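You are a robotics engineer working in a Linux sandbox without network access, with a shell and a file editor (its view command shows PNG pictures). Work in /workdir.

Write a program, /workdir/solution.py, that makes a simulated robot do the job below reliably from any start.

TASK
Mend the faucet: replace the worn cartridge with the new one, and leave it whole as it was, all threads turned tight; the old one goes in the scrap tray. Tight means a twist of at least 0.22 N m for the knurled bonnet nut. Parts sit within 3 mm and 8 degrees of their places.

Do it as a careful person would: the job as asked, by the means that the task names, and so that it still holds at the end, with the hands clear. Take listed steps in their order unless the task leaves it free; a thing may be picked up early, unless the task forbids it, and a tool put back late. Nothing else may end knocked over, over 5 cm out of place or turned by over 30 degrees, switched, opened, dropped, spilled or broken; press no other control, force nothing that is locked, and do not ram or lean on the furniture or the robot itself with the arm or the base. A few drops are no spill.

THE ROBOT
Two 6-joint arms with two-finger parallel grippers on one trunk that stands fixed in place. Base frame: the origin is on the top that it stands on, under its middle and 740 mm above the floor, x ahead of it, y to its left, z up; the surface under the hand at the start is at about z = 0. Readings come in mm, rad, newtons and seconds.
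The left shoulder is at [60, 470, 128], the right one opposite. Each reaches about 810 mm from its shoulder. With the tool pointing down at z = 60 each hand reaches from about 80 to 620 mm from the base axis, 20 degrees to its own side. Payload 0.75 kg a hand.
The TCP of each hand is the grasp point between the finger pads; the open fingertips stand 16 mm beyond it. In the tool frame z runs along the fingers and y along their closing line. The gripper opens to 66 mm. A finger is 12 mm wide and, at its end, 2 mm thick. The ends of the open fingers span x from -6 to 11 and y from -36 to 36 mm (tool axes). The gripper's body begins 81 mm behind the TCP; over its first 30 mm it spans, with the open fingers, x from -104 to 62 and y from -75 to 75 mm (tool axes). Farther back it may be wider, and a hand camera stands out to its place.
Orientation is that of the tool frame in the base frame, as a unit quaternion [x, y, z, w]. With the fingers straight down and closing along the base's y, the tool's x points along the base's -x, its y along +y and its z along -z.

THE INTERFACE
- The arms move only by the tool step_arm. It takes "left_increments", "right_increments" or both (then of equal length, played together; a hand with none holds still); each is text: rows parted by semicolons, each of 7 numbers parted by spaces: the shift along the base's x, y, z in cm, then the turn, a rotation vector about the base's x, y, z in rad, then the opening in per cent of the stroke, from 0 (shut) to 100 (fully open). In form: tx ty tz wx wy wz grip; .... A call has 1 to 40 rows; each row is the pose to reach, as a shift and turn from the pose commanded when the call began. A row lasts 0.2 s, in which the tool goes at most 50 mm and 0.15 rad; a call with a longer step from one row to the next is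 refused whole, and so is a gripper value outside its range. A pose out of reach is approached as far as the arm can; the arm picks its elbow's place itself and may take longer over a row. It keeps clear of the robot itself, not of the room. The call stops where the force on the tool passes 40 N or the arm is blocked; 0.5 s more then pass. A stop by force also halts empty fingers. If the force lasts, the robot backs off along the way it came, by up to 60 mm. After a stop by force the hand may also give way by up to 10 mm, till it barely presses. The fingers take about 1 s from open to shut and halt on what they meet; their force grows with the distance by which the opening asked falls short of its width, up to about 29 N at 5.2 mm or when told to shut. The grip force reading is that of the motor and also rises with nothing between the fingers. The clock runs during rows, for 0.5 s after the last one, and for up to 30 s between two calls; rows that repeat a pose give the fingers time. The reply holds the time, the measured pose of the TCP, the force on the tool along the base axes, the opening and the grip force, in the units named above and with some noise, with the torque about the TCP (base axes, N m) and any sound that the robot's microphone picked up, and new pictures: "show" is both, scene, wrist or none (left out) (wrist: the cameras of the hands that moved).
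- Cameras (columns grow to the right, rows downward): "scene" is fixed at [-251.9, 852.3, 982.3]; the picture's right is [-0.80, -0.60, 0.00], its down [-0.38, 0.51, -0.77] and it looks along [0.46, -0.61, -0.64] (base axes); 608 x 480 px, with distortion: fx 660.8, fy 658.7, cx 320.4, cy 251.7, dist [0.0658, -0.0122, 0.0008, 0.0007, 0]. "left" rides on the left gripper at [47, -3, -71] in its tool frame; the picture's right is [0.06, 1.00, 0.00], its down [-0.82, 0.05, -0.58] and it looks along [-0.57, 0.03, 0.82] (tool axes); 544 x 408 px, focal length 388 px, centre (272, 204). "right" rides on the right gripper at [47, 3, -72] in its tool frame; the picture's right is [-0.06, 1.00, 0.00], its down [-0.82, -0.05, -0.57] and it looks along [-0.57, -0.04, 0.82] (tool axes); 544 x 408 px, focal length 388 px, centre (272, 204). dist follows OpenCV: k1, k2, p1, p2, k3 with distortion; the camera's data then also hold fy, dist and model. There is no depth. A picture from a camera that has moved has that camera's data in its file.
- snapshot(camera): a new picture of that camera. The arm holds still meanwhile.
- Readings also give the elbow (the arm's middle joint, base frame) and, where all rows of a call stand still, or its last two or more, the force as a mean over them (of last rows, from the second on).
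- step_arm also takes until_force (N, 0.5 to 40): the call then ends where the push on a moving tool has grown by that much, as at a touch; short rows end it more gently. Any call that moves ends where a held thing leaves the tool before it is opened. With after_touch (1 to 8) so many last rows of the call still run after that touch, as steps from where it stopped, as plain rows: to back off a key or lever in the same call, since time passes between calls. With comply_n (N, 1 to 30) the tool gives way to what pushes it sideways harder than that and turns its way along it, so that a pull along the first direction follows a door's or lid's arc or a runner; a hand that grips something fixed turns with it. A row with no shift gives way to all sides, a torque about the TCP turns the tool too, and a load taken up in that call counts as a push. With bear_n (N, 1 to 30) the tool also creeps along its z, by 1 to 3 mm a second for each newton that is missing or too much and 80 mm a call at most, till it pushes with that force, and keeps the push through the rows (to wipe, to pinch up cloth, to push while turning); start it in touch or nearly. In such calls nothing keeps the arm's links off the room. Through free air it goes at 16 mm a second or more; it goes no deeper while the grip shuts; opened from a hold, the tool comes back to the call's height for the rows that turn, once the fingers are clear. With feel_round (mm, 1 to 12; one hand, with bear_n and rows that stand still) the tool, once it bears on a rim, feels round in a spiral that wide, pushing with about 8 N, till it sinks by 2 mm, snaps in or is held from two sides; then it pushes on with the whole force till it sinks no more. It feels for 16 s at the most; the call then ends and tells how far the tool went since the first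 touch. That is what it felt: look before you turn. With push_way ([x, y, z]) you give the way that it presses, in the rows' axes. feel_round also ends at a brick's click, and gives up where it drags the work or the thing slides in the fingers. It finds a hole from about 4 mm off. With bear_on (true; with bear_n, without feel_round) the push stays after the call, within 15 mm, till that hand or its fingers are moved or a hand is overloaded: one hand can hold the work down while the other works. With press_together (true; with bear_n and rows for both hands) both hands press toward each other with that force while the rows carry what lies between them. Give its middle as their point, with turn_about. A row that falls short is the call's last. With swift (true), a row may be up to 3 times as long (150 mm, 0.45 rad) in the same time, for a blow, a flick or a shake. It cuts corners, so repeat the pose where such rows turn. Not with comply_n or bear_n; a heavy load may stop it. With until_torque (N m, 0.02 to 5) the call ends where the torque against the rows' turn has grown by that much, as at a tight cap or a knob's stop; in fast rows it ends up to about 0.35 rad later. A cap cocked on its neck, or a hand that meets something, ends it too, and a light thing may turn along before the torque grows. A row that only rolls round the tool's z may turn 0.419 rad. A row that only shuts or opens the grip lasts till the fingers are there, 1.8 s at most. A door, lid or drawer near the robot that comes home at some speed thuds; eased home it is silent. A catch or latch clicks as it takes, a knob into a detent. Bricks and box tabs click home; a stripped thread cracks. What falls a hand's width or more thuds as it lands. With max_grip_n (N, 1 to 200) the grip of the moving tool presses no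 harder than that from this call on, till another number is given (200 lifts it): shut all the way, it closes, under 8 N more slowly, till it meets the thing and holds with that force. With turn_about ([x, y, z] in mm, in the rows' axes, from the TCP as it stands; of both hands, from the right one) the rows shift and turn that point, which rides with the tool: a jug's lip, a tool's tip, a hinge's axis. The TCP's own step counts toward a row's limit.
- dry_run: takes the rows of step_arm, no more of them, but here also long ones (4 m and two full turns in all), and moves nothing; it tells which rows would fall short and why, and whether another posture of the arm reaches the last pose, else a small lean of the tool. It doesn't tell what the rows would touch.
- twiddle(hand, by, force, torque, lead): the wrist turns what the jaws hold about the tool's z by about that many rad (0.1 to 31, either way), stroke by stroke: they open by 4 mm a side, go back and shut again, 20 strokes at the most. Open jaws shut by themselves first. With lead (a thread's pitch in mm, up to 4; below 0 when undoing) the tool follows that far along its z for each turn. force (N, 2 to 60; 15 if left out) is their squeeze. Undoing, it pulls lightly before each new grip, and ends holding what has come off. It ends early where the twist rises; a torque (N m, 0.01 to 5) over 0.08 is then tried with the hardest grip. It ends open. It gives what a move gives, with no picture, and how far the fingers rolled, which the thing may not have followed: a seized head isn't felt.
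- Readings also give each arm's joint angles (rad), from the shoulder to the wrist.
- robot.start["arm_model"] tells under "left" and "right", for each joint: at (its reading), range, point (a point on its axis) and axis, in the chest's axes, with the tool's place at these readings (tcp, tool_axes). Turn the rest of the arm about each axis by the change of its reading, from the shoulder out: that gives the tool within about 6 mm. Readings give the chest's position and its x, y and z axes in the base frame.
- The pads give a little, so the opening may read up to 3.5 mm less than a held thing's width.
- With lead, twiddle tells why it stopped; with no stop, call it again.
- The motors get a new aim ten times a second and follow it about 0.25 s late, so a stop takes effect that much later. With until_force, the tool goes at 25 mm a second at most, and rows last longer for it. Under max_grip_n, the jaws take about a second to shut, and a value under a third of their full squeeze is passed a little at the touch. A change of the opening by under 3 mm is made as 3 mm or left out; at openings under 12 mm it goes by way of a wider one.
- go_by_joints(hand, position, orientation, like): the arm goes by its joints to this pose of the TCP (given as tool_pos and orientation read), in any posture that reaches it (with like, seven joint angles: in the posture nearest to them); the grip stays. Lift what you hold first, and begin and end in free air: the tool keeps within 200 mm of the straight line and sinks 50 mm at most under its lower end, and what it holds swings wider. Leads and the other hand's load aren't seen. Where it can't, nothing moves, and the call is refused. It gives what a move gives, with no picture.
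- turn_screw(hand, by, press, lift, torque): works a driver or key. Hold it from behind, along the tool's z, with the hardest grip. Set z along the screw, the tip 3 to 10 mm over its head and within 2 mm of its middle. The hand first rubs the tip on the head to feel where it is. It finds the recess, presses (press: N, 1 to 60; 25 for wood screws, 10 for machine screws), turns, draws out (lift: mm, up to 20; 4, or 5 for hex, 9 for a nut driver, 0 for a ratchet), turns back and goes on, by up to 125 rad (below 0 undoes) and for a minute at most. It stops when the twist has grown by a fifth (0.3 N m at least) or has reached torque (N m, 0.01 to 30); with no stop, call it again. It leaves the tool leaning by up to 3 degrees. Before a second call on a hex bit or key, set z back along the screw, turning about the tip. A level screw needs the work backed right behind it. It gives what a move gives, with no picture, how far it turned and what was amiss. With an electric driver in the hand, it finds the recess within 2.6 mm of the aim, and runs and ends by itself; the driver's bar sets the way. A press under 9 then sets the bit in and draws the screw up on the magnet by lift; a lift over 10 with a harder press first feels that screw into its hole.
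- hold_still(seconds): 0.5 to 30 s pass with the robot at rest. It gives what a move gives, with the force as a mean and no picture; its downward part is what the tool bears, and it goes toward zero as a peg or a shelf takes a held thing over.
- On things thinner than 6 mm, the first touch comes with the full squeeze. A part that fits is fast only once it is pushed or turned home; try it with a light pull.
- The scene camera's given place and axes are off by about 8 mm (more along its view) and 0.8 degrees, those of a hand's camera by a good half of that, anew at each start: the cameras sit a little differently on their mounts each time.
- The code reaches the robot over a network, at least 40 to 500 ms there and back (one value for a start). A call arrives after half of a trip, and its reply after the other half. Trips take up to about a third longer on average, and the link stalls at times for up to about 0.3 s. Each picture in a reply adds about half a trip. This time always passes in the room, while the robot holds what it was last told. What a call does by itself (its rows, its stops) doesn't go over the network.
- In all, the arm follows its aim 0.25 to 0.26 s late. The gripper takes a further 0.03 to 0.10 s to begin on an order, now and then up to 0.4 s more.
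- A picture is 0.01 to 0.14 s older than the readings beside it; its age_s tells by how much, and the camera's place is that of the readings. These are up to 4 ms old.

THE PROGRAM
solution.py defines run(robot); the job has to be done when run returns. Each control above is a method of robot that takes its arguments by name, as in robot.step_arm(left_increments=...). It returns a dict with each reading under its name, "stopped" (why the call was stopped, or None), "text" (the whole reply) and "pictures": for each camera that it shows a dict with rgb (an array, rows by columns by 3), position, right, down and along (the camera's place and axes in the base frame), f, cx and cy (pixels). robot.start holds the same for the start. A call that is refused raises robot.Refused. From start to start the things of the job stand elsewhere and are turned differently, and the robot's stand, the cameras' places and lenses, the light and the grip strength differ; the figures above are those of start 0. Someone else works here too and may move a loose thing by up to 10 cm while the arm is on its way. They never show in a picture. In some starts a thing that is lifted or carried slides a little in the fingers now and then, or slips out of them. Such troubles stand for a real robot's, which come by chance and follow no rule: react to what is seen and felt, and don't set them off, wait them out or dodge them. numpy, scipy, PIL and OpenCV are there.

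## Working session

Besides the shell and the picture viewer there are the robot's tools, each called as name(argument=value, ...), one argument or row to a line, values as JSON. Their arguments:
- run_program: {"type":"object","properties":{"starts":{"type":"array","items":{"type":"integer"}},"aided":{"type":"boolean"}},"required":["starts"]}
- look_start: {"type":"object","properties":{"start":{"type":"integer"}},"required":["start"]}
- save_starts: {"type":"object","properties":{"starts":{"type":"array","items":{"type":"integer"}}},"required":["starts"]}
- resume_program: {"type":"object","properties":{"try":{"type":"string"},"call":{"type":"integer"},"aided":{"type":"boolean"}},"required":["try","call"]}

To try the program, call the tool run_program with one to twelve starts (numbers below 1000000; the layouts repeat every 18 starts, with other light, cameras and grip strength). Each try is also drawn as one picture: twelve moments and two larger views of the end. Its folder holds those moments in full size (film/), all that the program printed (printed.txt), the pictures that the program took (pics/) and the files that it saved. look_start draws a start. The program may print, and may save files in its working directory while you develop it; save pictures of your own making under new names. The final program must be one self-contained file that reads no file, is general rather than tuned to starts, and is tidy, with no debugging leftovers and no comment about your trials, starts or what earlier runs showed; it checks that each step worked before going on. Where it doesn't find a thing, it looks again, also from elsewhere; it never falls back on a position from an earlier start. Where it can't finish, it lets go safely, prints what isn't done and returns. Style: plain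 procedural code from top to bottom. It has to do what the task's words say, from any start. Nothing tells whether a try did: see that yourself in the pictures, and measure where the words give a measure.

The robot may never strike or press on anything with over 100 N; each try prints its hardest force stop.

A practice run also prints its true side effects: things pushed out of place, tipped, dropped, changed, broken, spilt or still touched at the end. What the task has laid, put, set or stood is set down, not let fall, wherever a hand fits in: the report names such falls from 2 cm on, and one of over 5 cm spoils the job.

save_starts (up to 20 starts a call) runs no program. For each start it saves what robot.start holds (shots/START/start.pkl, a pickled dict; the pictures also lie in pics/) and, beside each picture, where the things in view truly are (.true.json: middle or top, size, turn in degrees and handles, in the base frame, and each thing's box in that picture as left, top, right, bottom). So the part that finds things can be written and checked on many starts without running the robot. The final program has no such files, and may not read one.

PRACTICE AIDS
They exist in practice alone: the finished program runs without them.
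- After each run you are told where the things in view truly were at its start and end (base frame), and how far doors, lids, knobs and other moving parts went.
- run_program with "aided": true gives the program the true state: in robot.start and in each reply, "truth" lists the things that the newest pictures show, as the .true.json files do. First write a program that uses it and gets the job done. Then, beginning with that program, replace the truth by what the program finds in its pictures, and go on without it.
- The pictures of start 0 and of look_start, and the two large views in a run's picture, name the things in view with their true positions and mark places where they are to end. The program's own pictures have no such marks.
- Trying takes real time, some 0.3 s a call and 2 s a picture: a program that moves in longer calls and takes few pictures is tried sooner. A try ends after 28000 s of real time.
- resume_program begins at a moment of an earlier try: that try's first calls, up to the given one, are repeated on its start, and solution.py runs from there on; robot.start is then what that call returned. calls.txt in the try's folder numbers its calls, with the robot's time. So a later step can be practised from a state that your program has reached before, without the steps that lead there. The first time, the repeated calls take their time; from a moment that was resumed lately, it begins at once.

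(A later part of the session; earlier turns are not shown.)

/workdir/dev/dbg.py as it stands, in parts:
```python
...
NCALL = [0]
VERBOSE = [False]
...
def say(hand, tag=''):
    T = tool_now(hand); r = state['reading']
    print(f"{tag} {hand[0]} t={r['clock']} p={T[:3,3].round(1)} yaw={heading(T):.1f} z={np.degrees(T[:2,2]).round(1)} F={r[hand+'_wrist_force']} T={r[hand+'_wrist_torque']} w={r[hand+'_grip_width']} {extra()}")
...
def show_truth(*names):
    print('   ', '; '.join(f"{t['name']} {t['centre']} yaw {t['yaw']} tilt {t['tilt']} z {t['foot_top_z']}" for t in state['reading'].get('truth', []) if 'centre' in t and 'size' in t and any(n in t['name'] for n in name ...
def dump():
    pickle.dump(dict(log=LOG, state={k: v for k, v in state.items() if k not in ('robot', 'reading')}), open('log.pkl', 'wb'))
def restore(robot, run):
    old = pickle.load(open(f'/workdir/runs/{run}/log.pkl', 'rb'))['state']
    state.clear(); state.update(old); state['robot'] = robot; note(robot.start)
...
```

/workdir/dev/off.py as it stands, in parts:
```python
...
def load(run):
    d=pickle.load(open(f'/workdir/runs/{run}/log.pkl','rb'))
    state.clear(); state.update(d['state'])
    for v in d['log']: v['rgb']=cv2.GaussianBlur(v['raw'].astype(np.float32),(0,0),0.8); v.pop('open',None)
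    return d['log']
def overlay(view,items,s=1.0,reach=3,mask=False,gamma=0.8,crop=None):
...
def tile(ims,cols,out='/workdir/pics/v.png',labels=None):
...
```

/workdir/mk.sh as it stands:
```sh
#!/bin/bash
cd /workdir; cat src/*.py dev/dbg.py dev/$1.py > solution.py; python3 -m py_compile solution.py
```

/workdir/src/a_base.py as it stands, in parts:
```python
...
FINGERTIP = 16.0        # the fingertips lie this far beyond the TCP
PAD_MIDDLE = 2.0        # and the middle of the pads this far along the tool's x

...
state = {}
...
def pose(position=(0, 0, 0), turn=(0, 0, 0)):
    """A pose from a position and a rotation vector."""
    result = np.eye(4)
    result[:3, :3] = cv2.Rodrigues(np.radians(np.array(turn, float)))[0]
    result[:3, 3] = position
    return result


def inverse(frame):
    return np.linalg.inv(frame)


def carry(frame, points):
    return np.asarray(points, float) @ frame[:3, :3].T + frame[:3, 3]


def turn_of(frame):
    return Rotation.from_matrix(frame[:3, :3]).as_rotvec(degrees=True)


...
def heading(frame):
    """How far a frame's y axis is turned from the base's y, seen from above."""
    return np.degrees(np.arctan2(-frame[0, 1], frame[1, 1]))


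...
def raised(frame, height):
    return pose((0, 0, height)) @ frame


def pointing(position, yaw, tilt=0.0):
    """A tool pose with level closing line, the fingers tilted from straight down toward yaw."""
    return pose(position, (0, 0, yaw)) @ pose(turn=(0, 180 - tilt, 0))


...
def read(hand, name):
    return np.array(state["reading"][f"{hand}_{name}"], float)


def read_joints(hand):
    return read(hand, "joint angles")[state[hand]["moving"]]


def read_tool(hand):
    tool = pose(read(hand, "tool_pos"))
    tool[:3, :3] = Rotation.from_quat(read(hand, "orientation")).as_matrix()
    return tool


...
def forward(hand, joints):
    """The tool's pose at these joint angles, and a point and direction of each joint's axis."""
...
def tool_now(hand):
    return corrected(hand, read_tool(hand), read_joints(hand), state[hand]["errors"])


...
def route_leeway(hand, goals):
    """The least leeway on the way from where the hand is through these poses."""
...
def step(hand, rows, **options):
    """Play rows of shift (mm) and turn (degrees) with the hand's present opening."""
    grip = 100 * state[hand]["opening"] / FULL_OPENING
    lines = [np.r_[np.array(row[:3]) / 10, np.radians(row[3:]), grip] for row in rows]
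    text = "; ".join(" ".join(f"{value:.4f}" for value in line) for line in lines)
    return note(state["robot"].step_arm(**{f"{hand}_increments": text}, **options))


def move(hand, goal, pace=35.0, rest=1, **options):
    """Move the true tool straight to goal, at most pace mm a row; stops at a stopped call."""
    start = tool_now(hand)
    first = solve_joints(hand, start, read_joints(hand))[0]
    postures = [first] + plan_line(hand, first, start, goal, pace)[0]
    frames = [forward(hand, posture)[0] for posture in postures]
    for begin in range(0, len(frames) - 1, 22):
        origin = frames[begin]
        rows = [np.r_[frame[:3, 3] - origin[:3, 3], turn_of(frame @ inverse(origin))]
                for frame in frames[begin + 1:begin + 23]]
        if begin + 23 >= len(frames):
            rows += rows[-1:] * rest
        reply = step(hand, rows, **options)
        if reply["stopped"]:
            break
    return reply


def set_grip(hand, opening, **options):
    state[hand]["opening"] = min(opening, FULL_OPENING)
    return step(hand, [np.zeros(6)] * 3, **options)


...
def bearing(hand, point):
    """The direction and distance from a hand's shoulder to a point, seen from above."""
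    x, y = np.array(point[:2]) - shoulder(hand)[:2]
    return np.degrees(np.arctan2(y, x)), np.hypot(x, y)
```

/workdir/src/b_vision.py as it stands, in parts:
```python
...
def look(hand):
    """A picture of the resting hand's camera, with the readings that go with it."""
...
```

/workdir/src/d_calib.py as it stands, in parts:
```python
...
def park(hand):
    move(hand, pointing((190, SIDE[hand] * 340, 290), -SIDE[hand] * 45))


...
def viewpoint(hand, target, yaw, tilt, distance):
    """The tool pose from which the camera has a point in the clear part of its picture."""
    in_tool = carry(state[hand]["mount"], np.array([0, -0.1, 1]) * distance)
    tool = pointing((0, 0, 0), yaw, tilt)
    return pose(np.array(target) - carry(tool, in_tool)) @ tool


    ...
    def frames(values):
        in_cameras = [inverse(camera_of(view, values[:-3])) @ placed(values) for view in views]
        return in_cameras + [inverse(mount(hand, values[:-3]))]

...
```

View /workdir/pics/v.png

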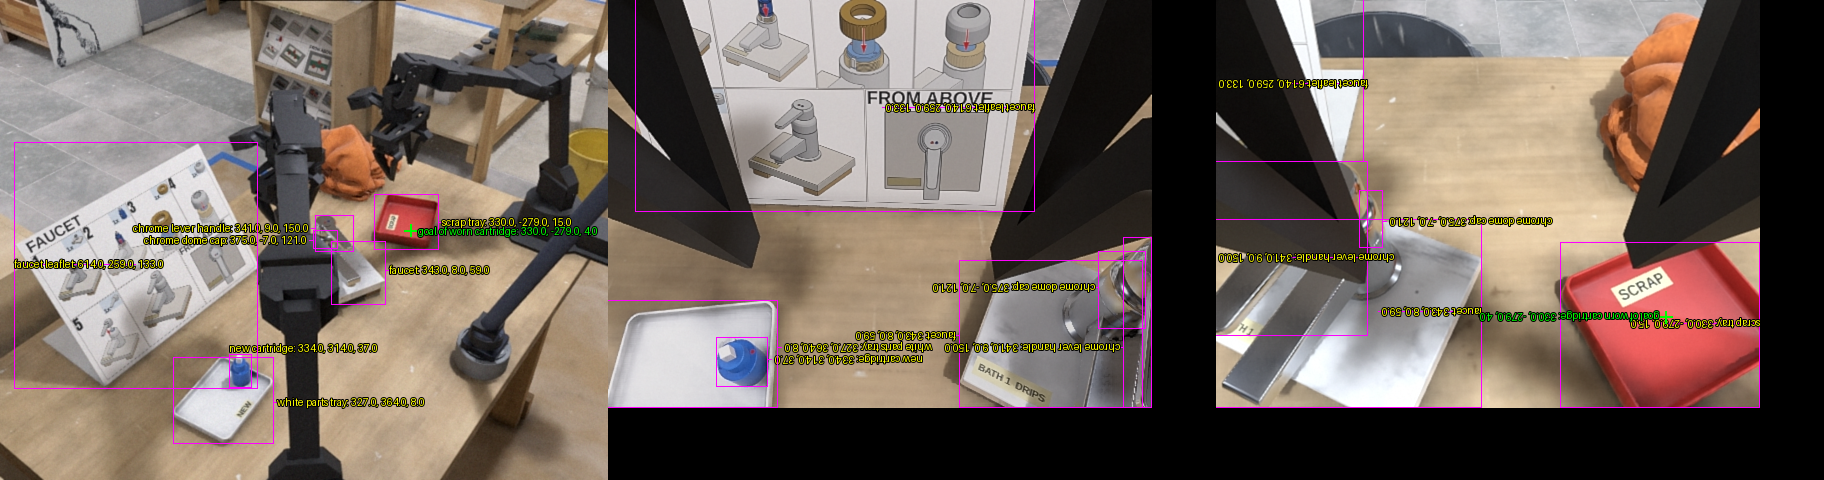

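```bash
cd /workdir && cat > dev/e7.py <<'EOF'
def jstep(hand, dq, n=1):
    q = read_joints(hand)
    a, b = forward(hand, q)[0], forward(hand, q + dq)[0]
    return step(hand, [np.r_[b[:3, 3] - a[:3, 3], turn_of(b @ inverse(a))]] * n)
def run(robot):
    restore(robot, '008_start4')
    hand = 'left'; F = state[hand]['faucet']
    out = []
    try:
        goal = pointing(F[:3, 3] + [0, 0, 220], heading(F) + 90)
        move(hand, pose((20, 10, 40)) @ goal, rest=3)
        move(hand, goal, rest=0)
        c = np.zeros(6); q0 = read_joints(hand)
        scale = np.array([1, 1, 1, 2, 2, 2.]) * 0.003
        for s in [1] * 12 + [-1] * 14 + [1] * 12 + [0] * 2 + [-8, 0, 8, 0, -5, 5, -5, 3]:
            jstep(hand, scale * s); c += scale * s
            r = state['reading']
            out.append((c.copy(), read_joints(hand) - q0, read_tool(hand), read(hand, 'wrist_force'), read(hand, 'wrist_torque'), read_joints(hand)))
            print(s, (1000 * c).round(0), (1000 * (c - read_joints(hand) + q0)).round(0), read(hand, 'wrist_force'), read(hand, 'wrist_torque'))
    finally:
        pickle.dump(out, open('out.pkl', 'wb'))
        dump()
EOF
./mk.sh e7
```

```text
(no output)
```

resume_program(
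  try="008_start4",
  call=39,
  aided=true,
)

```text
start 4: the program ran to its end; ended at 152 s after 50 calls; force stops 0; side effects: none; picture: runs/011_start4/film.png
truly, at the start (base frame, mm): faucet middle [277.0, 62.0, 59.0], turned -56.0 degrees; new cartridge middle [330.0, 356.0, 37.0], turned -140.0 degrees; chrome dome cap middle [306.0, 81.0, 121.0], turned -56.0 degrees; chrome lever handle middle [274.0, 60.0, 150.0], turned -56.0 degrees; white parts tray middle [311.0, 322.0, 8.0], turned -114.0 degrees; faucet leaflet middle [593.0, 187.0, 133.0], turned -98.0 degrees; scrap tray middle [332.0, -322.0, 15.0], turned -101.0 degrees
truly, at the end (base frame, mm): faucet middle [277.0, 62.0, 59.0], turned -56.0 degrees; new cartridge middle [330.0, 356.0, 37.0], turned -140.0 degrees; chrome dome cap middle [306.0, 81.0, 121.0], turned -56.0 degrees; chrome lever handle middle [274.0, 60.0, 150.0], turned -56.0 degrees; scrap tray top [332.0, -322.0, 4.0], turned -101.0 degrees; white parts tray middle [311.0, 322.0, 8.0], turned -114.0 degrees; scrap tray middle [332.0, -322.0, 15.0], turned -101.0 degrees; faucet leaflet middle [593.0, 187.0, 133.0], turned -98.0 degrees
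4. -13.] [ 3.6 -6.6  2.8] [0.01 0.08 0.07]
-1 [3. 3. 3. 6. 6. 6.] [-15.  -1. -16.  -1.   8. -19.] [ 2.  -2.8 -1.4] [ 0.   -0.01  0.09]
-1 [0. 0. 0. 0. 0. 0.] [-14.   1. -19.   0.  14. -20.] [ 2.4 -5.9  0.4] [0.03 0.05 0.08]
-1 [-3. -3. -3. -6. -6. -6.] [-14.   0. -16.  -6.   8. -10.] [ 0.5 -0.5 -2.2] [ 0.08 -0.02  0.04]
-1 [ -6.  -6.  -6. -12. -12. -12.] [-15.  -3. -16.  -5.   7. -14.] [-0.3 -1.5 -2.1] [0.01 0.05 0.04]
1 [-3. -3. -3. -6. -6. -6.] [-12.   2. -11.   1.  10.  -8.] [ 0.1 -0.7 -1. ] [-0.05 -0.02 -0.07]
1 [0. 0. 0. 0. 0. 0.] [ -9.   5. -12.   0.  12.  -4.] [ 2.5 -2.8 -0.7] [-0.06 -0.07 -0.1 ]
1 [3. 3. 3. 6. 6. 6.] [ -6.   8. -17.   1.  20.  -1.] [ 3.4 -5.2  0.3] [-0.01 -0.1  -0.08]
1 [ 6.  6.  6. 12. 12. 12.] [ -3.  11. -16.   0.  15.  -4.] [ 2.2 -1.4 -0.4] [-0.04 -0.1  -0.08]
1 [ 9.  9.  9. 18. 18. 18.] [  0.  14. -17.  -1.  18.   0.] [ 3.6 -4.7  1.8] [ 0.05 -0.02 -0.08]
1 [12. 12. 12. 24. 24. 24.] [ -1.  19. -15.  -2.  13.  -4.] [-0.1  0.  -0.7] [-0.06 -0.06 -0.05]
1 [15. 15. 15. 30. 30. 30.] [ -3.  22. -18.   2.  16.  -5.] [-0.1  0.9  0.5] [-0.05 -0.04 -0.11]
1 [18. 18. 18. 36. 36. 36.] [ -2.  23. -15.   3.  13.  -4.] [-1.6  2.9 -1.7] [-0.05 -0.09 -0.1 ]
1 [21. 21. 21. 42. 42. 42.] [  0.  26. -13.   2.  17.  -2.] [0.1 2.7 0.2] [-0.07 -0.01 -0.09]
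1 [24. 24. 24. 48. 48. 48.] [  1.  25. -10.   1.  15.  -1.] [ 1.4 -0.1  2.2] [ 0.03 -0.02 -0.1 ]
1 [27. 27. 27. 54. 54. 54.] [-1. 25. -9. -0. 14. -2.] [0.9 0.8 1.1] [-0.07 -0.07 -0.08]
1 [30. 30. 30. 60. 60. 60.] [ -3.  28. -10.   4.  16.  -1.] [0.4 0.1 1.4] [-0.07 -0.05 -0.07]
0 [30. 30. 30. 60. 60. 60.] [ -3.  26. -10.   4.  16.  -1.] [0.4 0.5 0.9] [-0.08 -0.06 -0.09]
0 [30. 30. 30. 60. 60. 60.] [ -3.  26. -10.   4.  16.  -1.] [1.  1.  0.7] [-0.09 -0.08 -0.07]
-8 [ 6.  6.  6. 12. 12. 12.] [-12.   4. -11.  -4.   0. -20.] [-0.2  1.2 -1.7] [0.06 0.08 0.08]
0 [ 6.  6.  6. 12. 12. 12.] [-12.   4.  -9.  -2.   0. -20.] [-0.7  1.5 -2.1] [0.05 0.08 0.09]
8 [30. 30. 30. 60. 60. 60.] [-7. 24. -4.  4. 13. -7.] [ 1.5 -0.2  2.1] [ 0.   -0.09 -0.07]
0 [30. 30. 30. 60. 60. 60.] [-7. 23. -4.  1.  9. -8.] [0.3 0.3 1.2] [-0.06 -0.07 -0.06]
-5 [15. 15. 15. 30. 30. 30.] [-17.   8. -19.  -1.   7. -19.] [-0.5 -0.3 -2.3] [0.04 0.07 0.09]
5 [30. 30. 30. 60. 60. 60.] [ -5.  23. -25.   6.  23. -10.] [ 2.9 -4.3  1.8] [-0.01 -0.07 -0.09]
-5 [15. 15. 15. 30. 30. 30.] [-18.   9. -37.   4.  14. -24.] [-0.8 -0.5 -2.3] [0.02 0.08 0.08]
3 [24. 24. 24. 48. 48. 48.] [ -8.  18. -31.   8.  27.  -6.] [ 3.7 -5.7  2.6] [ 0.   -0.07 -0.08]
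```

```bash
cd /workdir && cat runs/011_start4/printed.txt | head -32
```

```text
1 [3. 3. 3. 6. 6. 6.] [  3.   6. -16.   1.  11.   4.] [ 5.5 -7.2  2.1] [ 0.   -0.03 -0.07]
1 [ 6.  6.  6. 12. 12. 12.] [ -1.  11. -18.   0.  19.  -6.] [ 4.3 -6.4  1.5] [-0.05 -0.07 -0.09]
1 [ 9.  9.  9. 18. 18. 18.] [ -2.  14. -17.   1.  18.  -5.] [ 3.3 -4.6  1.6] [-0.03 -0.05 -0.04]
1 [12. 12. 12. 24. 24. 24.] [ -4.  17. -22.   1.  20.  -4.] [ 1.3 -2.6  0.9] [-0.03 -0.1  -0.03]
1 [15. 15. 15. 30. 30. 30.] [ -1.  20. -19.   4.  19.   0.] [ 2.6 -3.7  1.4] [-0.09 -0.04 -0.06]
1 [18. 18. 18. 36. 36. 36.] [ -2.  23. -22.   3.  18.  -6.] [ 2.8 -3.8  2.5] [ 0.06 -0.01 -0.1 ]
1 [21. 21. 21. 42. 42. 42.] [ -2.  26. -22.   4.  21.  -5.] [ 1.5 -1.8  1.8] [-0.02 -0.06 -0.06]
1 [24. 24. 24. 48. 48. 48.] [ -1.  27. -21.   1.  15.  -6.] [-1.5  3.2 -0.1] [-0.06 -0.08 -0.06]
1 [27. 27. 27. 54. 54. 54.] [ -1.  28. -18.  -0.  21.  -6.] [ 1.2 -1.4  1.2] [ 0.   -0.03 -0.09]
1 [30. 30. 30. 60. 60. 60.] [ -5.  31. -22.   6.  23.  -8.] [ 1.4 -0.4  0.6] [-0.05 -0.06 -0.08]
1 [33. 33. 33. 66. 66. 66.] [ -4.  31. -21.   2.  19.  -4.] [-1.5  2.9 -0.3] [-0.05 -0.12 -0.03]
1 [36. 36. 36. 72. 72. 72.] [ -4.  30. -19.   6.  16.  -5.] [ 0.4 -1.1  2.8] [-0.01 -0.02 -0.09]
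-1 [33. 33. 33. 66. 66. 66.] [ -9.  26. -22.  -0.  14. -11.] [-0.1  1.4  0.2] [ 0.03  0.04 -0.01]
-1 [30. 30. 30. 60. 60. 60.] [-12.  23. -25.  -4.  11. -17.] [-3.4  4.7 -3. ] [-0.09 -0.02  0.07]
-1 [27. 27. 27. 54. 54. 54.] [-13.  20. -28.  -2.  14. -21.] [-1.5  0.5 -1.9] [0.02 0.05 0.05]
-1 [24. 24. 24. 48. 48. 48.] [-13.  18. -24.  -6.  11. -13.] [-3.2  4.1 -1. ] [0.01 0.06 0.06]
-1 [21. 21. 21. 42. 42. 42.] [-16.  15. -26.  -3.  12. -18.] [-2.1  2.8 -2.2] [0.04 0.03 0.08]
-1 [18. 18. 18. 36. 36. 36.] [-14.  12. -29.   1.  17. -17.] [ 1.5 -3.5 -1.4] [0.   0.07 0.04]
-1 [15. 15. 15. 30. 30. 30.] [-13.   9. -30.  -5.  14. -17.] [-0.2 -1.2 -2. ] [0.06 0.06 0.07]
-1 [12. 12. 12. 24. 24. 24.] [-15.   6. -21.   0.   8. -20.] [-1.4  0.9 -2.6] [0.07 0.06 0.04]
-1 [ 9.  9.  9. 18. 18. 18.] [-12.   5. -13.  -6.   6. -12.] [-1.8  2.4 -2.1] [-0.03  0.    0.05]
-1 [ 6.  6.  6. 12. 12. 12.] [-14.   2. -13.  -4.  14. -13.] [ 3.6 -6.6  2.8] [0.01 0.08 0.07]
-1 [3. 3. 3. 6. 6. 6.] [-15.  -1. -16.  -1.   8. -19.] [ 2.  -2.8 -1.4] [ 0.   -0.01  0.09]
-1 [0. 0. 0. 0. 0. 0.] [-14.   1. -19.   0.  14. -20.] [ 2.4 -5.9  0.4] [0.03 0.05 0.08]
-1 [-3. -3. -3. -6. -6. -6.] [-14.   0. -16.  -6.   8. -10.] [ 0.5 -0.5 -2.2] [ 0.08 -0.02  0.04]
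-1 [ -6.  -6.  -6. -12. -12. -12.] [-15.  -3. -16.  -5.   7. -14.] [-0.3 -1.5 -2.1] [0.01 0.05 0.04]
1 [-3. -3. -3. -6. -6. -6.] [-12.   2. -11.   1.  10.  -8.] [ 0.1 -0.7 -1. ] [-0.05 -0.02 -0.07]
1 [0. 0. 0. 0. 0. 0.] [ -9.   5. -12.   0.  12.  -4.] [ 2.5 -2.8 -0.7] [-0.06 -0.07 -0.1 ]
1 [3. 3. 3. 6. 6. 6.] [ -6.   8. -17.   1.  20.  -1.] [ 3.4 -5.2  0.3] [-0.01 -0.1  -0.08]
1 [ 6.  6.  6. 12. 12. 12.] [ -3.  11. -16.   0.  15.  -4.] [ 2.2 -1.4 -0.4] [-0.04 -0.1  -0.08]
1 [ 9.  9.  9. 18. 18. 18.] [  0.  14. -17.  -1.  18.   0.] [ 3.6 -4.7  1.8] [ 0.05 -0.02 -0.08]
1 [12. 12. 12. 24. 24. 24.] [ -1.  19. -15.  -2.  13.  -4.] [-0.1  0.  -0.7] [-0.06 -0.06 -0.05]
```

```bash
cd /workdir && cat > dev/t10.py <<'EOF'
exec(open('/workdir/dev/off.py').read())
load('011_start4')
out=pickle.load(open('/workdir/runs/011_start4/out.pkl','rb'))
import matplotlib; matplotlib.use('Agg'); import matplotlib.pyplot as plt
C=np.array([o[0] for o in out]);Q=np.array([o[1] for o in out]);tau=[]
for c,dq,T,F,M,q in out:
    tool,p,a=forward('left',q)
    J=np.vstack([np.cross(a,(tool[:3,3]-p)/1000).T,a.T])
    tau.append(J.T@np.r_[F,M])
tau=np.array(tau)
fig,ax=plt.subplots(2,6,figsize=(19,7))
for k in range(6):
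    ax[0,k].plot(C[:,k]*1000,'k.-');ax[0,k].plot(Q[:,k]*1000,'r.-');ax[1,k].plot(tau[:,k],'.-')
plt.tight_layout();plt.savefig('/workdir/pics/v.png',dpi=80)
EOF
python3 dev/t10.py
```

```text
Traceback (most recent call last):
  File "/workdir/dev/t10.py", line 4, in <module>
    import matplotlib; matplotlib.use('Agg'); import matplotlib.pyplot as plt
    ^^^^^^^^^^^^^^^^^
ModuleNotFoundError: No module named 'matplotlib'
```

View /workdir/pics/v.png

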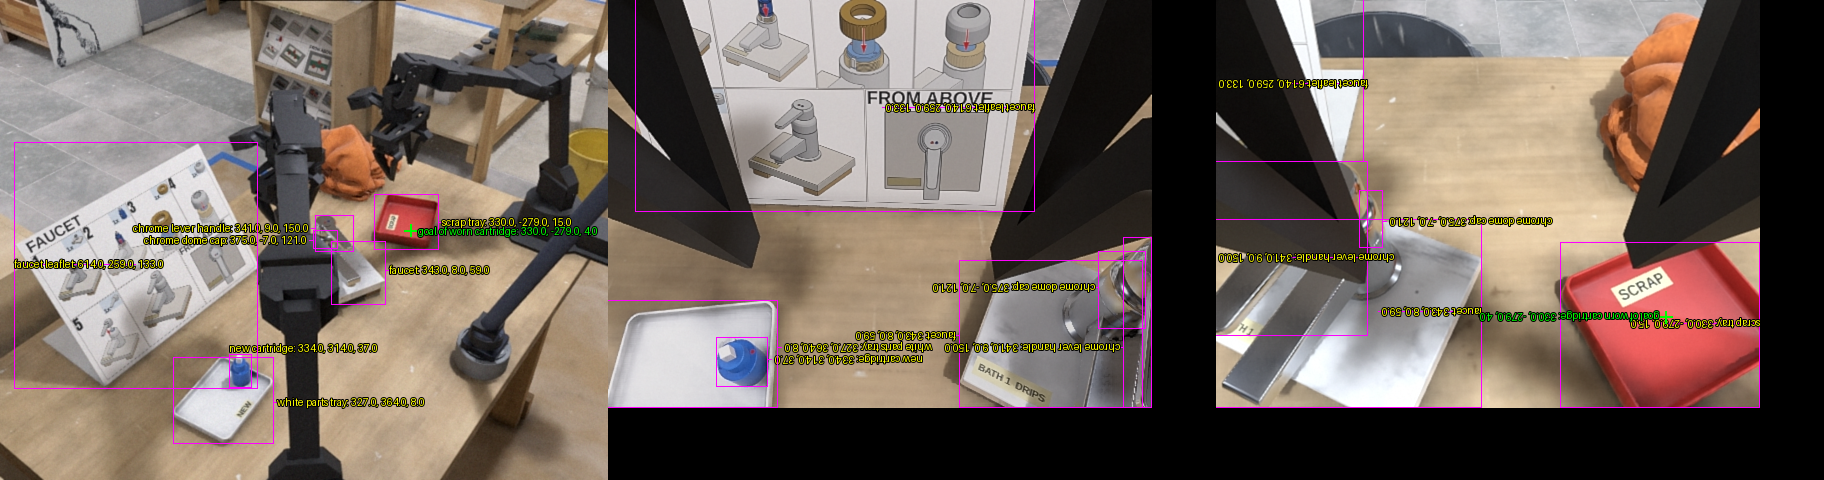

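```bash
cd /workdir && cat >> dev/off.py <<'EOF'
def plot(panels,cols,w=300,h=240,out='/workdir/pics/v.png'):
    cols_=[(0,0,0),(220,0,0),(0,120,0),(0,0,220),(200,120,0),(150,0,150)]
    M=np.full((h*((len(panels)+cols-1)//cols),w*cols,3),255,np.uint8)
    for k,p in enumerate(panels):
        title,curves=p[0],[np.c_[np.arange(len(c)),c] if np.ndim(c)==1 else np.array(c) for c in p[1:]]
        a=np.vstack(curves);lo,hi=a.min(0),a.max(0)+1e-9
        o=np.array([(k%cols)*w,(k//cols)*h])
        f=lambda c:(o+[8,h-10]+(c-lo)/(hi-lo)*[w-16,-(h-34)]).astype(np.int32)
        if lo[1]<0<hi[1]: cv2.polylines(M,[f(np.array([[lo[0],0],[hi[0],0]]))],False,(190,190,190))
        for c,col in zip(curves,cols_):
            cv2.polylines(M,[f(c)],False,col,1,cv2.LINE_AA)
            for q in f(c): cv2.circle(M,tuple(int(x) for x in q),2,col,-1)
        cv2.putText(M,f'{title} y {lo[1]:.2f}..{hi[1]:.2f} x {lo[0]:.0f}..{hi[0]:.0f}',tuple(int(x) for x in o+[4,14]),cv2.FONT_HERSHEY_SIMPLEX,0.4,(0,0,0),1,cv2.LINE_AA)
        cv2.rectangle(M,tuple(int(x) for x in o),tuple(int(x) for x in o+[w,h]),(120,120,120))
    cv2.imwrite(out,M[:,:,::-1])
EOF
python3 - <<'EOF'
s=open('/workdir/dev/t10.py').read()
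s=s.replace("import matplotlib; matplotlib.use('Agg'); import matplotlib.pyplot as plt\n","")
s=s[:s.index('fig,ax')]+"plot([(f'J{k+1}',C[:,k]*1000,Q[:,k]*1000) for k in range(6)]+[(f'tau{k+1}',tau[:,k]) for k in range(6)],6,w=270)\n"
open('/workdir/dev/t10.py','w').write(s)
EOF
python3 dev/t10.py
```

```text
(no output)
```

View /workdir/pics/v.png

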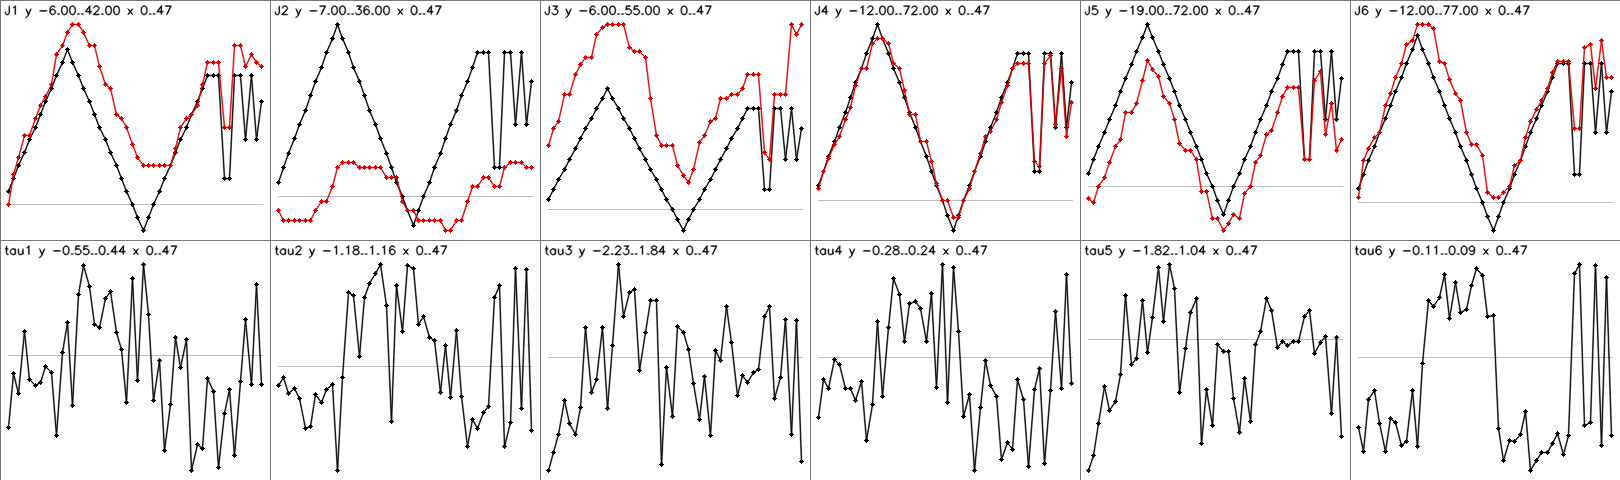

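```bash
cd /workdir && python3 - <<'EOF'
s=open('src/a_base.py').read()
s=s.replace('''def set_grip(hand''','''def gap_to(hand, goal):
    """The shift and the turn from the true tool to goal."""
    tool = tool_now(hand)
    return goal[:3, 3] - tool[:3, 3], turn_of(goal @ inverse(tool))


def nudge(hand, goal, point=(0, 0, 0), gain=0.8):
    """Swing the wrist, which hardly sticks, so that a point in the hand comes over its place."""
    tool = tool_now(hand)
    wrist, here = carry(tool, (0, 0, -WRIST)), carry(tool, point)
    miss = (carry(goal, point) - here) * (gain, gain, 0)
    swing = np.degrees(np.cross((0, 0, 1), miss) / (here - wrist)[2])
    turn = swing + tool[:3, 2] * (gain * gap_to(hand, goal)[1] - swing) @ tool[:3, 2]
    return step(hand, [np.r_[np.cross(np.radians(turn), tool[:3, 3] - wrist), turn]])


def settle(hand, goal, within=0.7, point=(0, 0, 0), tries=10):
    """Work off what the joints' friction leaves of the way to goal; returns the sideways miss."""
    for attempt in range(tries + 1):
        shift, turn = gap_to(hand, goal)
        miss = np.linalg.norm((carry(goal, point) - carry(tool_now(hand), point))[:2])
        rough = np.linalg.norm(shift[:2] + np.cross(np.radians(turn), goal[:3, 2] * -WRIST)[:2]) > 4 or abs(shift[2]) > 2
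        if attempt == tries or miss < within and not rough and abs(turn[2]) < 1.5:
            return miss
        if rough and attempt < tries - 3:
            step(hand, [np.r_[shift, turn] * 0.8])
        else:
            nudge(hand, goal, point)


def set_grip(hand''')
s=s.replace('''PAD_MIDDLE = 2.0 ''','''WRIST = 200.0           # the wrist lies this far behind it
PAD_MIDDLE = 2.0 ''')
s=s.replace("turn = swing + tool[:3, 2] * (gain * gap_to(hand, goal)[1] - swing) @ tool[:3, 2]","turn = swing + tool[:3, 2] * ((gain * gap_to(hand, goal)[1] - swing) @ tool[:3, 2])")
open('src/a_base.py','w').write(s)
EOF
cat > dev/e8.py <<'EOF'
def run(robot):
    restore(robot, '008_start4')
    rng = np.random.default_rng(1)
    try:
        for hand, pts in (('left', [(304, 87, 215), (250, 250, 120), (380, 20, 130)]), ('right', [(250, -60, 130), (200, -150, 30), (330, -100, 140)])):
            for p in pts:
                goal = pointing(p, bearing(hand, p)[0] + rng.uniform(-60, 60))
                move(hand, raised(goal, 100 if p[2] < 200 else 20))
                if p[2] < 200: move(hand, raised(goal, 40))
                for h in (15, 8, 0):
                    g = raised(goal, h)
                    move(hand, g, rest=0)
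                    e0 = np.r_[gap_to(hand, g)]
                    n = NCALL[0]
                    settle(hand, g)
                    print(hand, h, e0, '->', np.r_[gap_to(hand, g)], NCALL[0] - n)
                move(hand, raised(goal, 235 - p[2]))
            park(hand)
    finally:
        dump()
EOF
./mk.sh e8
```

```text
(no output)
```

resume_program(
  try="008_start4",
  call=39,
  aided=true,
)

```text
start 4: the program crashed; ended at 126 s after 27 calls; force stops 0; side effects: none; picture: runs/012_start4/film.png
truly, at the start (base frame, mm): faucet middle [277.0, 62.0, 59.0], turned -56.0 degrees; new cartridge middle [330.0, 356.0, 37.0], turned -140.0 degrees; chrome dome cap middle [306.0, 81.0, 121.0], turned -56.0 degrees; chrome lever handle middle [274.0, 60.0, 150.0], turned -56.0 degrees; white parts tray middle [311.0, 322.0, 8.0], turned -114.0 degrees; faucet leaflet middle [593.0, 187.0, 133.0], turned -98.0 degrees; scrap tray middle [332.0, -322.0, 15.0], turned -101.0 degrees
truly, at the end (base frame, mm): faucet middle [277.0, 62.0, 59.0], turned -56.0 degrees; new cartridge middle [330.0, 356.0, 37.0], turned -140.0 degrees; chrome dome cap middle [306.0, 81.0, 121.0], turned -56.0 degrees; chrome lever handle middle [274.0, 60.0, 150.0], turned -56.0 degrees; scrap tray top [332.0, -322.0, 4.0], turned -101.0 degrees; white parts tray middle [311.0, 322.0, 8.0], turned -114.0 degrees; scrap tray middle [332.0, -322.0, 15.0], turned -101.0 degrees; faucet leaflet middle [593.0, 187.0, 133.0], turned -98.0 degrees
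left 15 [-2.58  2.03 -0.3  -0.25  0.21 -0.14] -> [ 0.22  0.42  1.01 -0.07 -0.15  0.3 ] 3
left 8 [ 0.32  0.11 -0.63  0.3   0.04  0.2 ] -> [ 0.32  0.11 -0.63  0.3   0.04  0.2 ] 0
left 0 [-0.92 -1.25 -0.01  0.01  0.47 -0.08] -> [-0.04  0.26 -0.5   0.46  0.35 -0.07] 3
left 15 [ 0.35 -1.3   1.28  0.01  0.09 -0.14] -> [ 0.45  0.16  1.71 -0.09 -0.37 -0.26] 4
left 8 [-1.59  2.3  -3.99  0.58  0.43 -0.23] -> [-0.28  0.48 -1.85  0.37  0.08  0.  ] 1
left 0 [-0.69 -0.5  -2.8   0.26  0.51  0.17] -> [-0.36 -0.01  1.53 -0.07  0.05 -0.03] 4
Traceback (most recent call last):
  File "solution.py", line 719, in run
    move(hand, raised(goal, 100 if p[2] < 200 else 20))
    ~~~~^^^^^^^^^^^^^^^^^^^^^^^^^^^^^^^^^^^^^^^^^^^^^^^
  File "solution.py", line 241, in move
    reply = step(hand, rows, **options)
  File "solution.py", line 692, in step
    r = _step(hand, rows, **o); NCALL[0] += 1
  File "solution.py", line 226, in step
    return note(state["robot"].step_arm(**{f"{hand}_increments": text}, **options))
                ~~~~~~~~~~~~~~~~~~~~~~~^^^^^^^^^^^^^^^^^^^^^^^^^^^^^^^^^^^^^^^^^^^
Refused: row 14 steps farther than a row can; nothing moved
```

```bash
cd /workdir && python3 - <<'EOF'
s=open('src/a_base.py').read()
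old=s[s.index("    frames = [forward(hand, posture)[0] for posture in postures]\n    for begin"):s.index("    for begin in range(0, len(frames) - 1, 22)")]
new='''    frames = [forward(hand, first)[0]]
    for before, after in zip(postures, postures[1:]):
        end = forward(hand, after)[0]
        count = int(max(np.linalg.norm((end - frames[-1])[:3, 3]) / 44,
                        np.linalg.norm(turn_of(end @ inverse(frames[-1]))) / 7.5)) + 1
        frames += [forward(hand, before + (after - before) * (k + 1) / count)[0] for k in range(count)]
'''
s=s.replace(old,new)
open('src/a_base.py','w').write(s)
EOF
cat > dev/e9.py <<'EOF'
def tour(hand, target, yaws, tilts, dist, floor):
    for yaw, tilt in zip(yaws, tilts):
        g = viewpoint(hand, target, yaw, tilt, dist)
        g[2, 3] = max(g[2, 3], floor)
        if route_leeway(hand, [g]) > 0:
            move(hand, g); look(hand)
        else: print('skip', yaw, tilt)
def down(hand, goal, clear):
    move(hand, raised(goal, clear + 25))
    move(hand, raised(goal, clear), rest=0); settle(hand, raised(goal, clear), 1.5)
    move(hand, goal, pace=15, rest=0); settle(hand, goal)
def run(robot):
    restore(robot, '008_start4')
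    hand = 'left'; F = state[hand]['faucet']
    yaw = heading(F) + 90
    try:
        # lever
        g = pointing(F[:3, 3] + [0, 0, 156], yaw) @ pose((-PAD_MIDDLE, 0, 0))
        move(hand, raised(g, 80)); look(hand)
        down(hand, g, 28); look(hand)
        set_grip(hand, 0); say(hand, 'gripped'); look(hand)
        move(hand, raised(g, 30), pace=3); say(hand, 'pulled'); show_truth('dome', 'lever', 'faucet')
        move(hand, raised(g, 70)); look(hand)
        spot = pointing((200, 200, 19), -10)
        move(hand, raised(spot, 200)); move(hand, raised(spot, 30)); look(hand)
        move(hand, raised(spot, 8), rest=0); settle(hand, raised(spot, 8), 2)
        VERBOSE[0] = True
        for k in range(6): step(hand, [[0, 0, -2.5, 0, 0, 0]] * 3)
        VERBOSE[0] = False
        set_grip(hand, 66); move(hand, raised(spot, 70)); look(hand); show_truth('lever')
        tour(hand, (200, 200, 20), (-10, -70, -130), (0, 10, 0), 170, 60)
        # cap
        move(hand, raised(spot, 200))
        o = bearing(hand, F[:2, 3])[0]
        tour(hand, F[:3, 3] + [0, 0, 130], (o + 60, o, o, o - 60), (0, -10, 30, 0), 160, 180)
        g = pointing(F[:3, 3] + [0, 0, 126], o) @ pose((-PAD_MIDDLE, 0, 0))
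        down(hand, g, 30); look(hand)
        set_grip(hand, 0); say(hand, 'gripped'); look(hand)
        move(hand, raised(g, 30), pace=3); say(hand, 'pulled'); show_truth('dome', 'nut', 'faucet')
        move(hand, raised(g, 80)); look(hand)
        spot = pointing((360, 200, 19), -40)
        move(hand, raised(spot, 190)); move(hand, raised(spot, 30)); look(hand)
        move(hand, raised(spot, 8), rest=0); settle(hand, raised(spot, 8), 2)
        VERBOSE[0] = True
        for k in range(6): step(hand, [[0, 0, -2.5, 0, 0, 0]] * 3)
        VERBOSE[0] = False
        set_grip(hand, 66); move(hand, raised(spot, 70)); look(hand); show_truth('dome')
        tour(hand, (360, 200, 20), (-40, -70, 0), (0, 20, -10), 170, 60)
        move(hand, raised(spot, 190))
        tour(hand, F[:3, 3] + [0, 0, 125], (o + 60, o, o, o - 60), (0, -10, 30, 0), 160, 175)
        show_truth('')
    finally:
        dump()
EOF
./mk.sh e9
```

```text
(no output)
```

resume_program(
  try="008_start4",
  call=39,
  aided=true,
)

```text
start 4: the program ran to its end; ended at 257 s after 94 calls; force stops 0; side effects: none; picture: runs/013_start4/film.png
truly, at the start (base frame, mm): faucet middle [277.0, 62.0, 59.0], turned -56.0 degrees; new cartridge middle [330.0, 356.0, 37.0], turned -140.0 degrees; chrome dome cap middle [306.0, 81.0, 121.0], turned -56.0 degrees; chrome lever handle middle [274.0, 60.0, 150.0], turned -56.0 degrees; white parts tray middle [311.0, 322.0, 8.0], turned -114.0 degrees; faucet leaflet middle [593.0, 187.0, 133.0], turned -98.0 degrees; scrap tray middle [332.0, -322.0, 15.0], turned -101.0 degrees
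truly, at the end (base frame, mm): faucet middle [277.0, 62.0, 59.0], turned -56.0 degrees; new cartridge middle [330.0, 356.0, 37.0], turned -140.0 degrees; knurled bonnet nut middle [306.0, 81.0, 117.0], turned -56.0 degrees; chrome dome cap middle [361.0, 194.0, 14.0], turned -39.0 degrees; chrome lever handle middle [165.0, 198.0, 13.0], turned -101.0 degrees; worn cartridge middle [305.0, 81.0, 118.0], turned -56.0 degrees; scrap tray top [332.0, -322.0, 4.0], turned -101.0 degrees; white parts tray middle [311.0, 322.0, 8.0], turned -114.0 degrees; faucet leaflet middle [593.0, 187.0, 133.0], turned -98.0 degrees; scrap tray middle [332.0, -322.0, 15.0], turned -101.0 degrees
 1.5] T=[0.09, -0.01, -0.08] w=41.4 
#23 l t=128.5 p=[200.  199.4  19.7] yaw=-9.9 z=[-0.1  0.1] F=[0.0, 1.8, 1.4] T=[0.1, -0.05, -0.08] w=41.4 
#24 l t=130.0 p=[200.2 198.8  18.1] yaw=-9.9 z=[-0.2  0.1] F=[0.3, 1.9, 4.3] T=[0.14, -0.06, -0.05] w=41.4 
#25 l t=131.5 p=[200.2 198.8  18. ] yaw=-9.9 z=[-0.3  0. ] F=[0.5, 1.0, 12.6] T=[0.46, -0.05, 0.02] w=41.4 
#26 l t=133.1 p=[200.3 198.8  18. ] yaw=-9.9 z=[-0.2 -0. ] F=[0.4, 3.2, 17.8] T=[0.67, 0.07, 0.0] w=41.4 
#27 l t=134.7 p=[200.3 198.7  17.9] yaw=-9.9 z=[-0.1 -0.1] F=[-1.9, 6.4, 21.1] T=[0.77, 0.08, -0.04] w=41.4 
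    chrome lever handle [165.0, 198.0, 13.0] yaw -101.0 tilt 0 z [0.0, 26.0]
gripped l t=195.3 p=[305.7  86.2 124.1] yaw=-57.4 z=[0.4 0.4] F=[0.1, -0.4, 1.7] T=[0.11, 0.08, 0.06] w=50.2 
#63 l t=200.3 p=[306.   85.6 146.9] yaw=-57.2 z=[-0.4  1. ] F=[-0.9, -0.2, -3.3] T=[-0.05, -0.04, 0.07] w=50.2 heard: pop
pulled l t=200.3 p=[306.   85.6 146.9] yaw=-57.2 z=[-0.4  1. ] F=[-0.9, -0.2, -3.3] T=[-0.05, -0.04, 0.07] w=50.2 heard: pop
    faucet [277.0, 62.0, 59.0] yaw -56.0 tilt 0 z [0.0, 117.0]; knurled bonnet nut [306.0, 81.0, 117.0] yaw -56.0 tilt 0 z [109.0, 125.0]; chrome dome cap [306.0, 81.0, 144.0] yaw -56.0 tilt 1 z [129.0, 158.0]
#71 l t=212.9 p=[358.8 200.2  23.2] yaw=-39.7 z=[ 0.2 -0.2] F=[0.0, -0.3, 2.3] T=[0.04, 0.04, 0.02] w=50.2 
#72 l t=214.4 p=[358.4 200.7  20.8] yaw=-39.6 z=[ 0.2 -0.2] F=[-0.1, -0.1, 2.1] T=[0.03, 0.13, 0.05] w=50.2 
#73 l t=216.0 p=[358.7 200.6  18.5] yaw=-39.6 z=[ 0.1 -0.2] F=[0.8, -1.4, 1.5] T=[0.04, 0.06, 0.04] w=50.2 
#74 l t=217.5 p=[358.8 200.6  17.9] yaw=-39.6 z=[ 0.2 -0.3] F=[0.1, -0.7, 10.1] T=[0.37, 0.07, 0.07] w=50.2 
#75 l t=219.1 p=[358.8 200.6  17.5] yaw=-39.6 z=[ 0.4 -0.5] F=[-1.8, -0.5, 14.8] T=[0.45, 0.06, 0.13] w=50.2 
#76 l t=220.6 p=[358.9 200.6  17.4] yaw=-39.9 z=[ 0.4 -0.6] F=[-5.6, 3.4, 16.7] T=[0.32, -0.11, 0.23] w=50.2 
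    chrome dome cap [361.0, 194.0, 14.0] yaw -39.0 tilt 0 z [0.0, 28.0]
    faucet [277.0, 62.0, 59.0] yaw -56.0 tilt 0 z [0.0, 117.0]; new cartridge [330.0, 356.0, 37.0] yaw -140.0 tilt 0 z [4.0, 70.0]; knurled bonnet nut [306.0, 81.0, 117.0] yaw -56.0 tilt 0 z [109.0, 125.0]; chrome dome cap [361.0, 194.0, 14.0] yaw -39.0 tilt 0 z [0.0, 28.0]; chrome lever handle [165.0, 198.0, 13.0] yaw -101.0 tilt 0 z [0.0, 26.0]; worn cartridge [305.0, 81.0, 118.0] yaw -56.0 tilt 0 z [85.0, 151.0]; white parts tray [311.0, 322.0, 8.0] yaw -114.0 tilt 0 z [0.0, 16.0]; scrap tray [332.0, -322.0, 15.0] yaw -101.0 tilt 0 z [0.0, 30.0]
```

```bash
cd /workdir && head -8 runs/013_start4/printed.txt; tail -2 runs/013_start4/calls.txt; cat > dev/t11.py <<'EOF'
exec(open('/workdir/dev/off.py').read())
L=load(sys.argv[1]); idx=[int(a) for a in sys.argv[3:]] or range(len(L))
print(len(L))
tile([overlay(L[i],[],float(sys.argv[2])) for i in idx],int(1700/(544*float(sys.argv[2]))),labels=list(idx))
EOF
python3 dev/t11.py 013_start4 0.6
```

```text
gripped l t=108.7 p=[305.8  89.  154.9] yaw=34.5 z=[-0.1  0.4] F=[-2.5, 3.7, 2.8] T=[-0.03, -0.06, 0.01] w=41.4 
#14 l t=113.6 p=[307.6  86.3 183. ] yaw=34.5 z=[0.1 0.2] F=[-2.8, 4.1, -3.8] T=[-0.05, -0.05, -0.02] w=41.4 heard: pop
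pulled l t=113.6 p=[307.6  86.3 183. ] yaw=34.5 z=[0.1 0.2] F=[-2.8, 4.1, -3.8] T=[-0.05, -0.05, -0.02] w=41.4 heard: pop
    faucet [277.0, 62.0, 59.0] yaw -56.0 tilt 0 z [0.0, 117.0]; chrome dome cap [306.0, 81.0, 121.0] yaw -56.0 tilt 0 z [107.0, 135.0]; chrome lever handle [276.0, 58.0, 178.0] yaw -56.0 tilt 0 z [165.0, 191.0]
#22 l t=126.9 p=[200.  199.7  22.2] yaw=-9.9 z=[-0.3  0. ] F=[-0.1, 1.3, 1.5] T=[0.09, -0.01, -0.08] w=41.4 
#23 l t=128.5 p=[200.  199.4  19.7] yaw=-9.9 z=[-0.1  0.1] F=[0.0, 1.8, 1.4] T=[0.1, -0.05, -0.08] w=41.4 
#24 l t=130.0 p=[200.2 198.8  18.1] yaw=-9.9 z=[-0.2  0.1] F=[0.3, 1.9, 4.3] T=[0.14, -0.06, -0.05] w=41.4 
#25 l t=131.5 p=[200.2 198.8  18. ] yaw=-9.9 z=[-0.3  0. ] F=[0.5, 1.0, 12.6] T=[0.46, -0.05, 0.02] w=41.4 
132 255.6 s step_arm
133 256.9 s step_arm
25
```

View /workdir/pics/v.png

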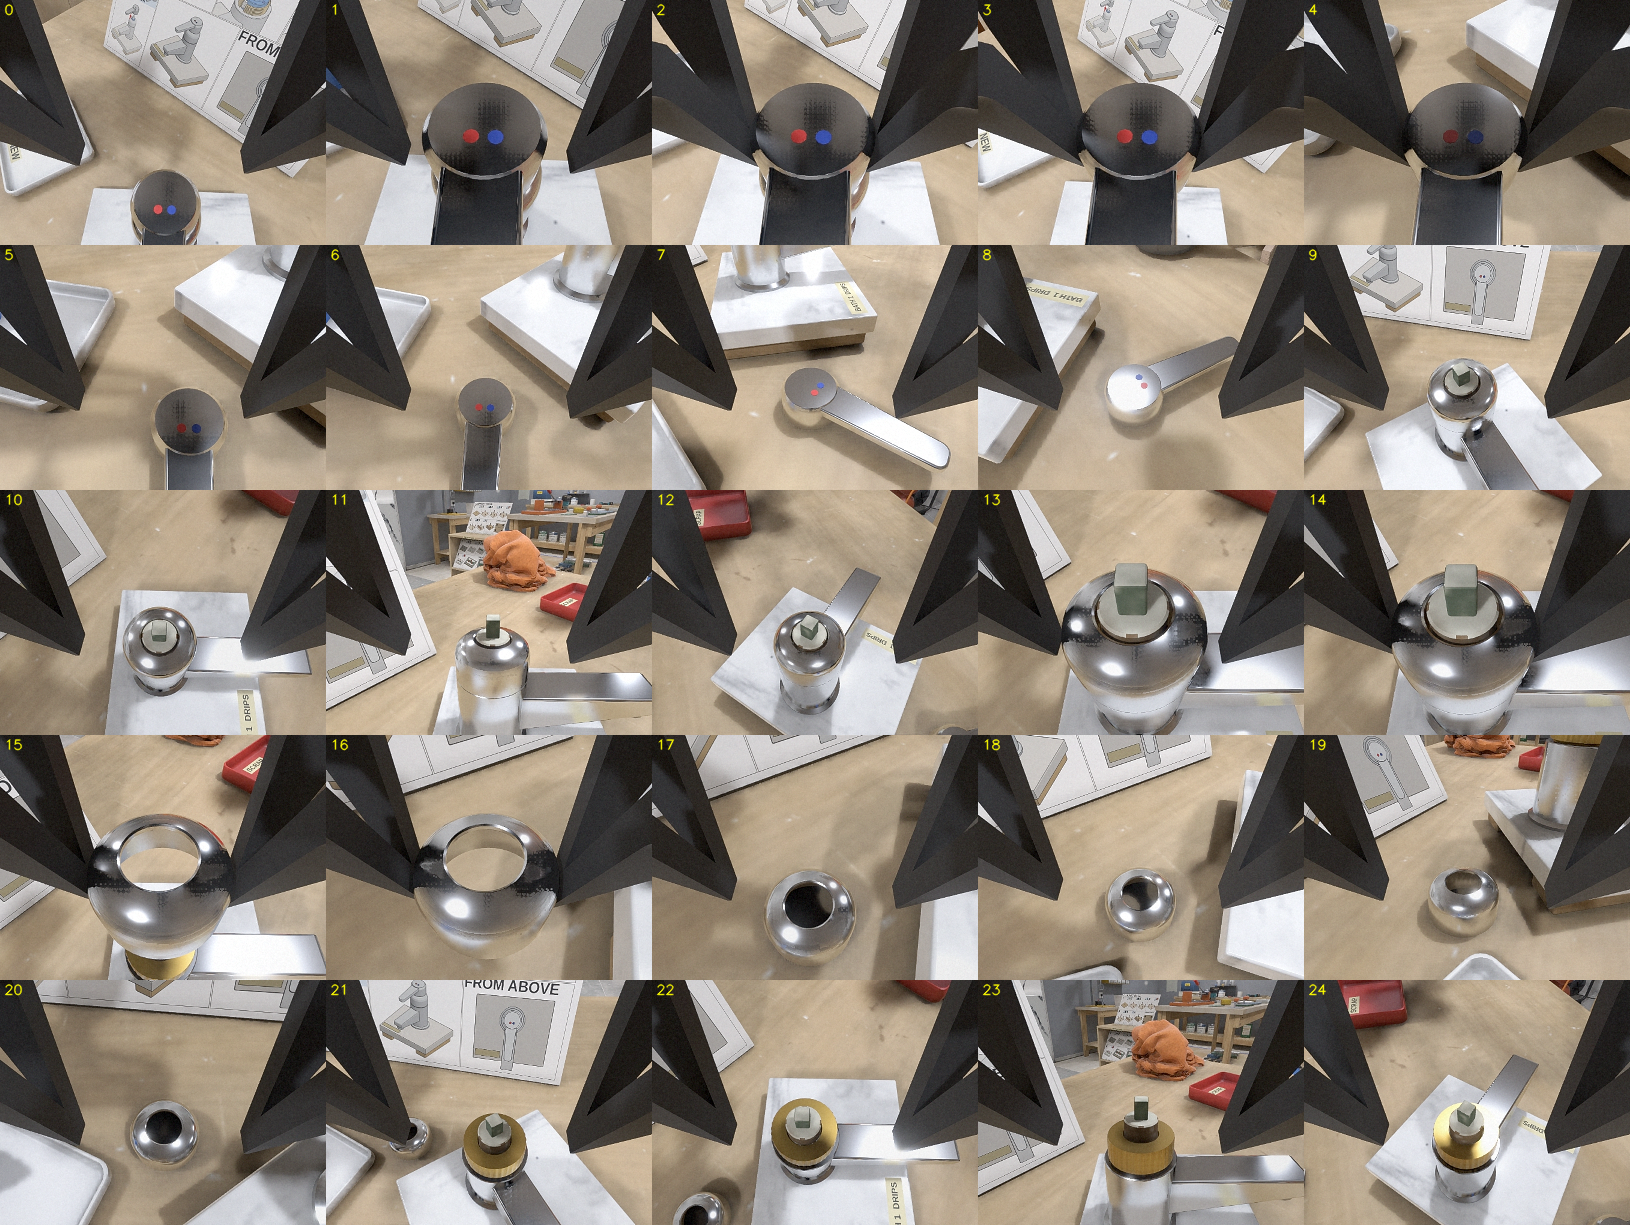

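```bash
cd /workdir && cat >> dev/dbg.py <<'EOF'
def tour(hand, target, yaws, tilts, dist, floor):
    for yaw, tilt in zip(yaws, tilts):
        g = viewpoint(hand, target, yaw, tilt, dist)
        g[2, 3] = max(g[2, 3], floor)
        if route_leeway(hand, [g]) > 0:
            move(hand, g); look(hand)
        else: print('skip', yaw, tilt)
def down(hand, goal, clear):
    move(hand, raised(goal, clear + 25))
    move(hand, raised(goal, clear), rest=0); settle(hand, raised(goal, clear), 1.5)
    move(hand, goal, pace=15, rest=0); settle(hand, goal)
EOF
cat > dev/e10.py <<'EOF'
def run(robot):
    restore(robot, '013_start4')
    hand = 'left'; F = state[hand]['faucet']
    o = bearing(hand, F[:2, 3])[0]
    try:
        g = pointing(F[:3, 3] + [0, 0, 127], o - 120)
        down(hand, g, 30); look(hand); print(read_joints(hand))
        set_grip(hand, 0); say(hand, 'gripped'); look(hand)
        for k in range(10):
            step(hand, [[0, 0, 0.05, 0, 0, 12], [0, 0, 0.1, 0, 0, 24]]); say(hand)
            if k % 2: look(hand); show_truth('nut', 'faucet', 'worn')
        set_grip(hand, 60); say(hand)
        print(read_joints(hand))
    finally:
        dump()
EOF
./mk.sh e10
```

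```text
(no output)
```

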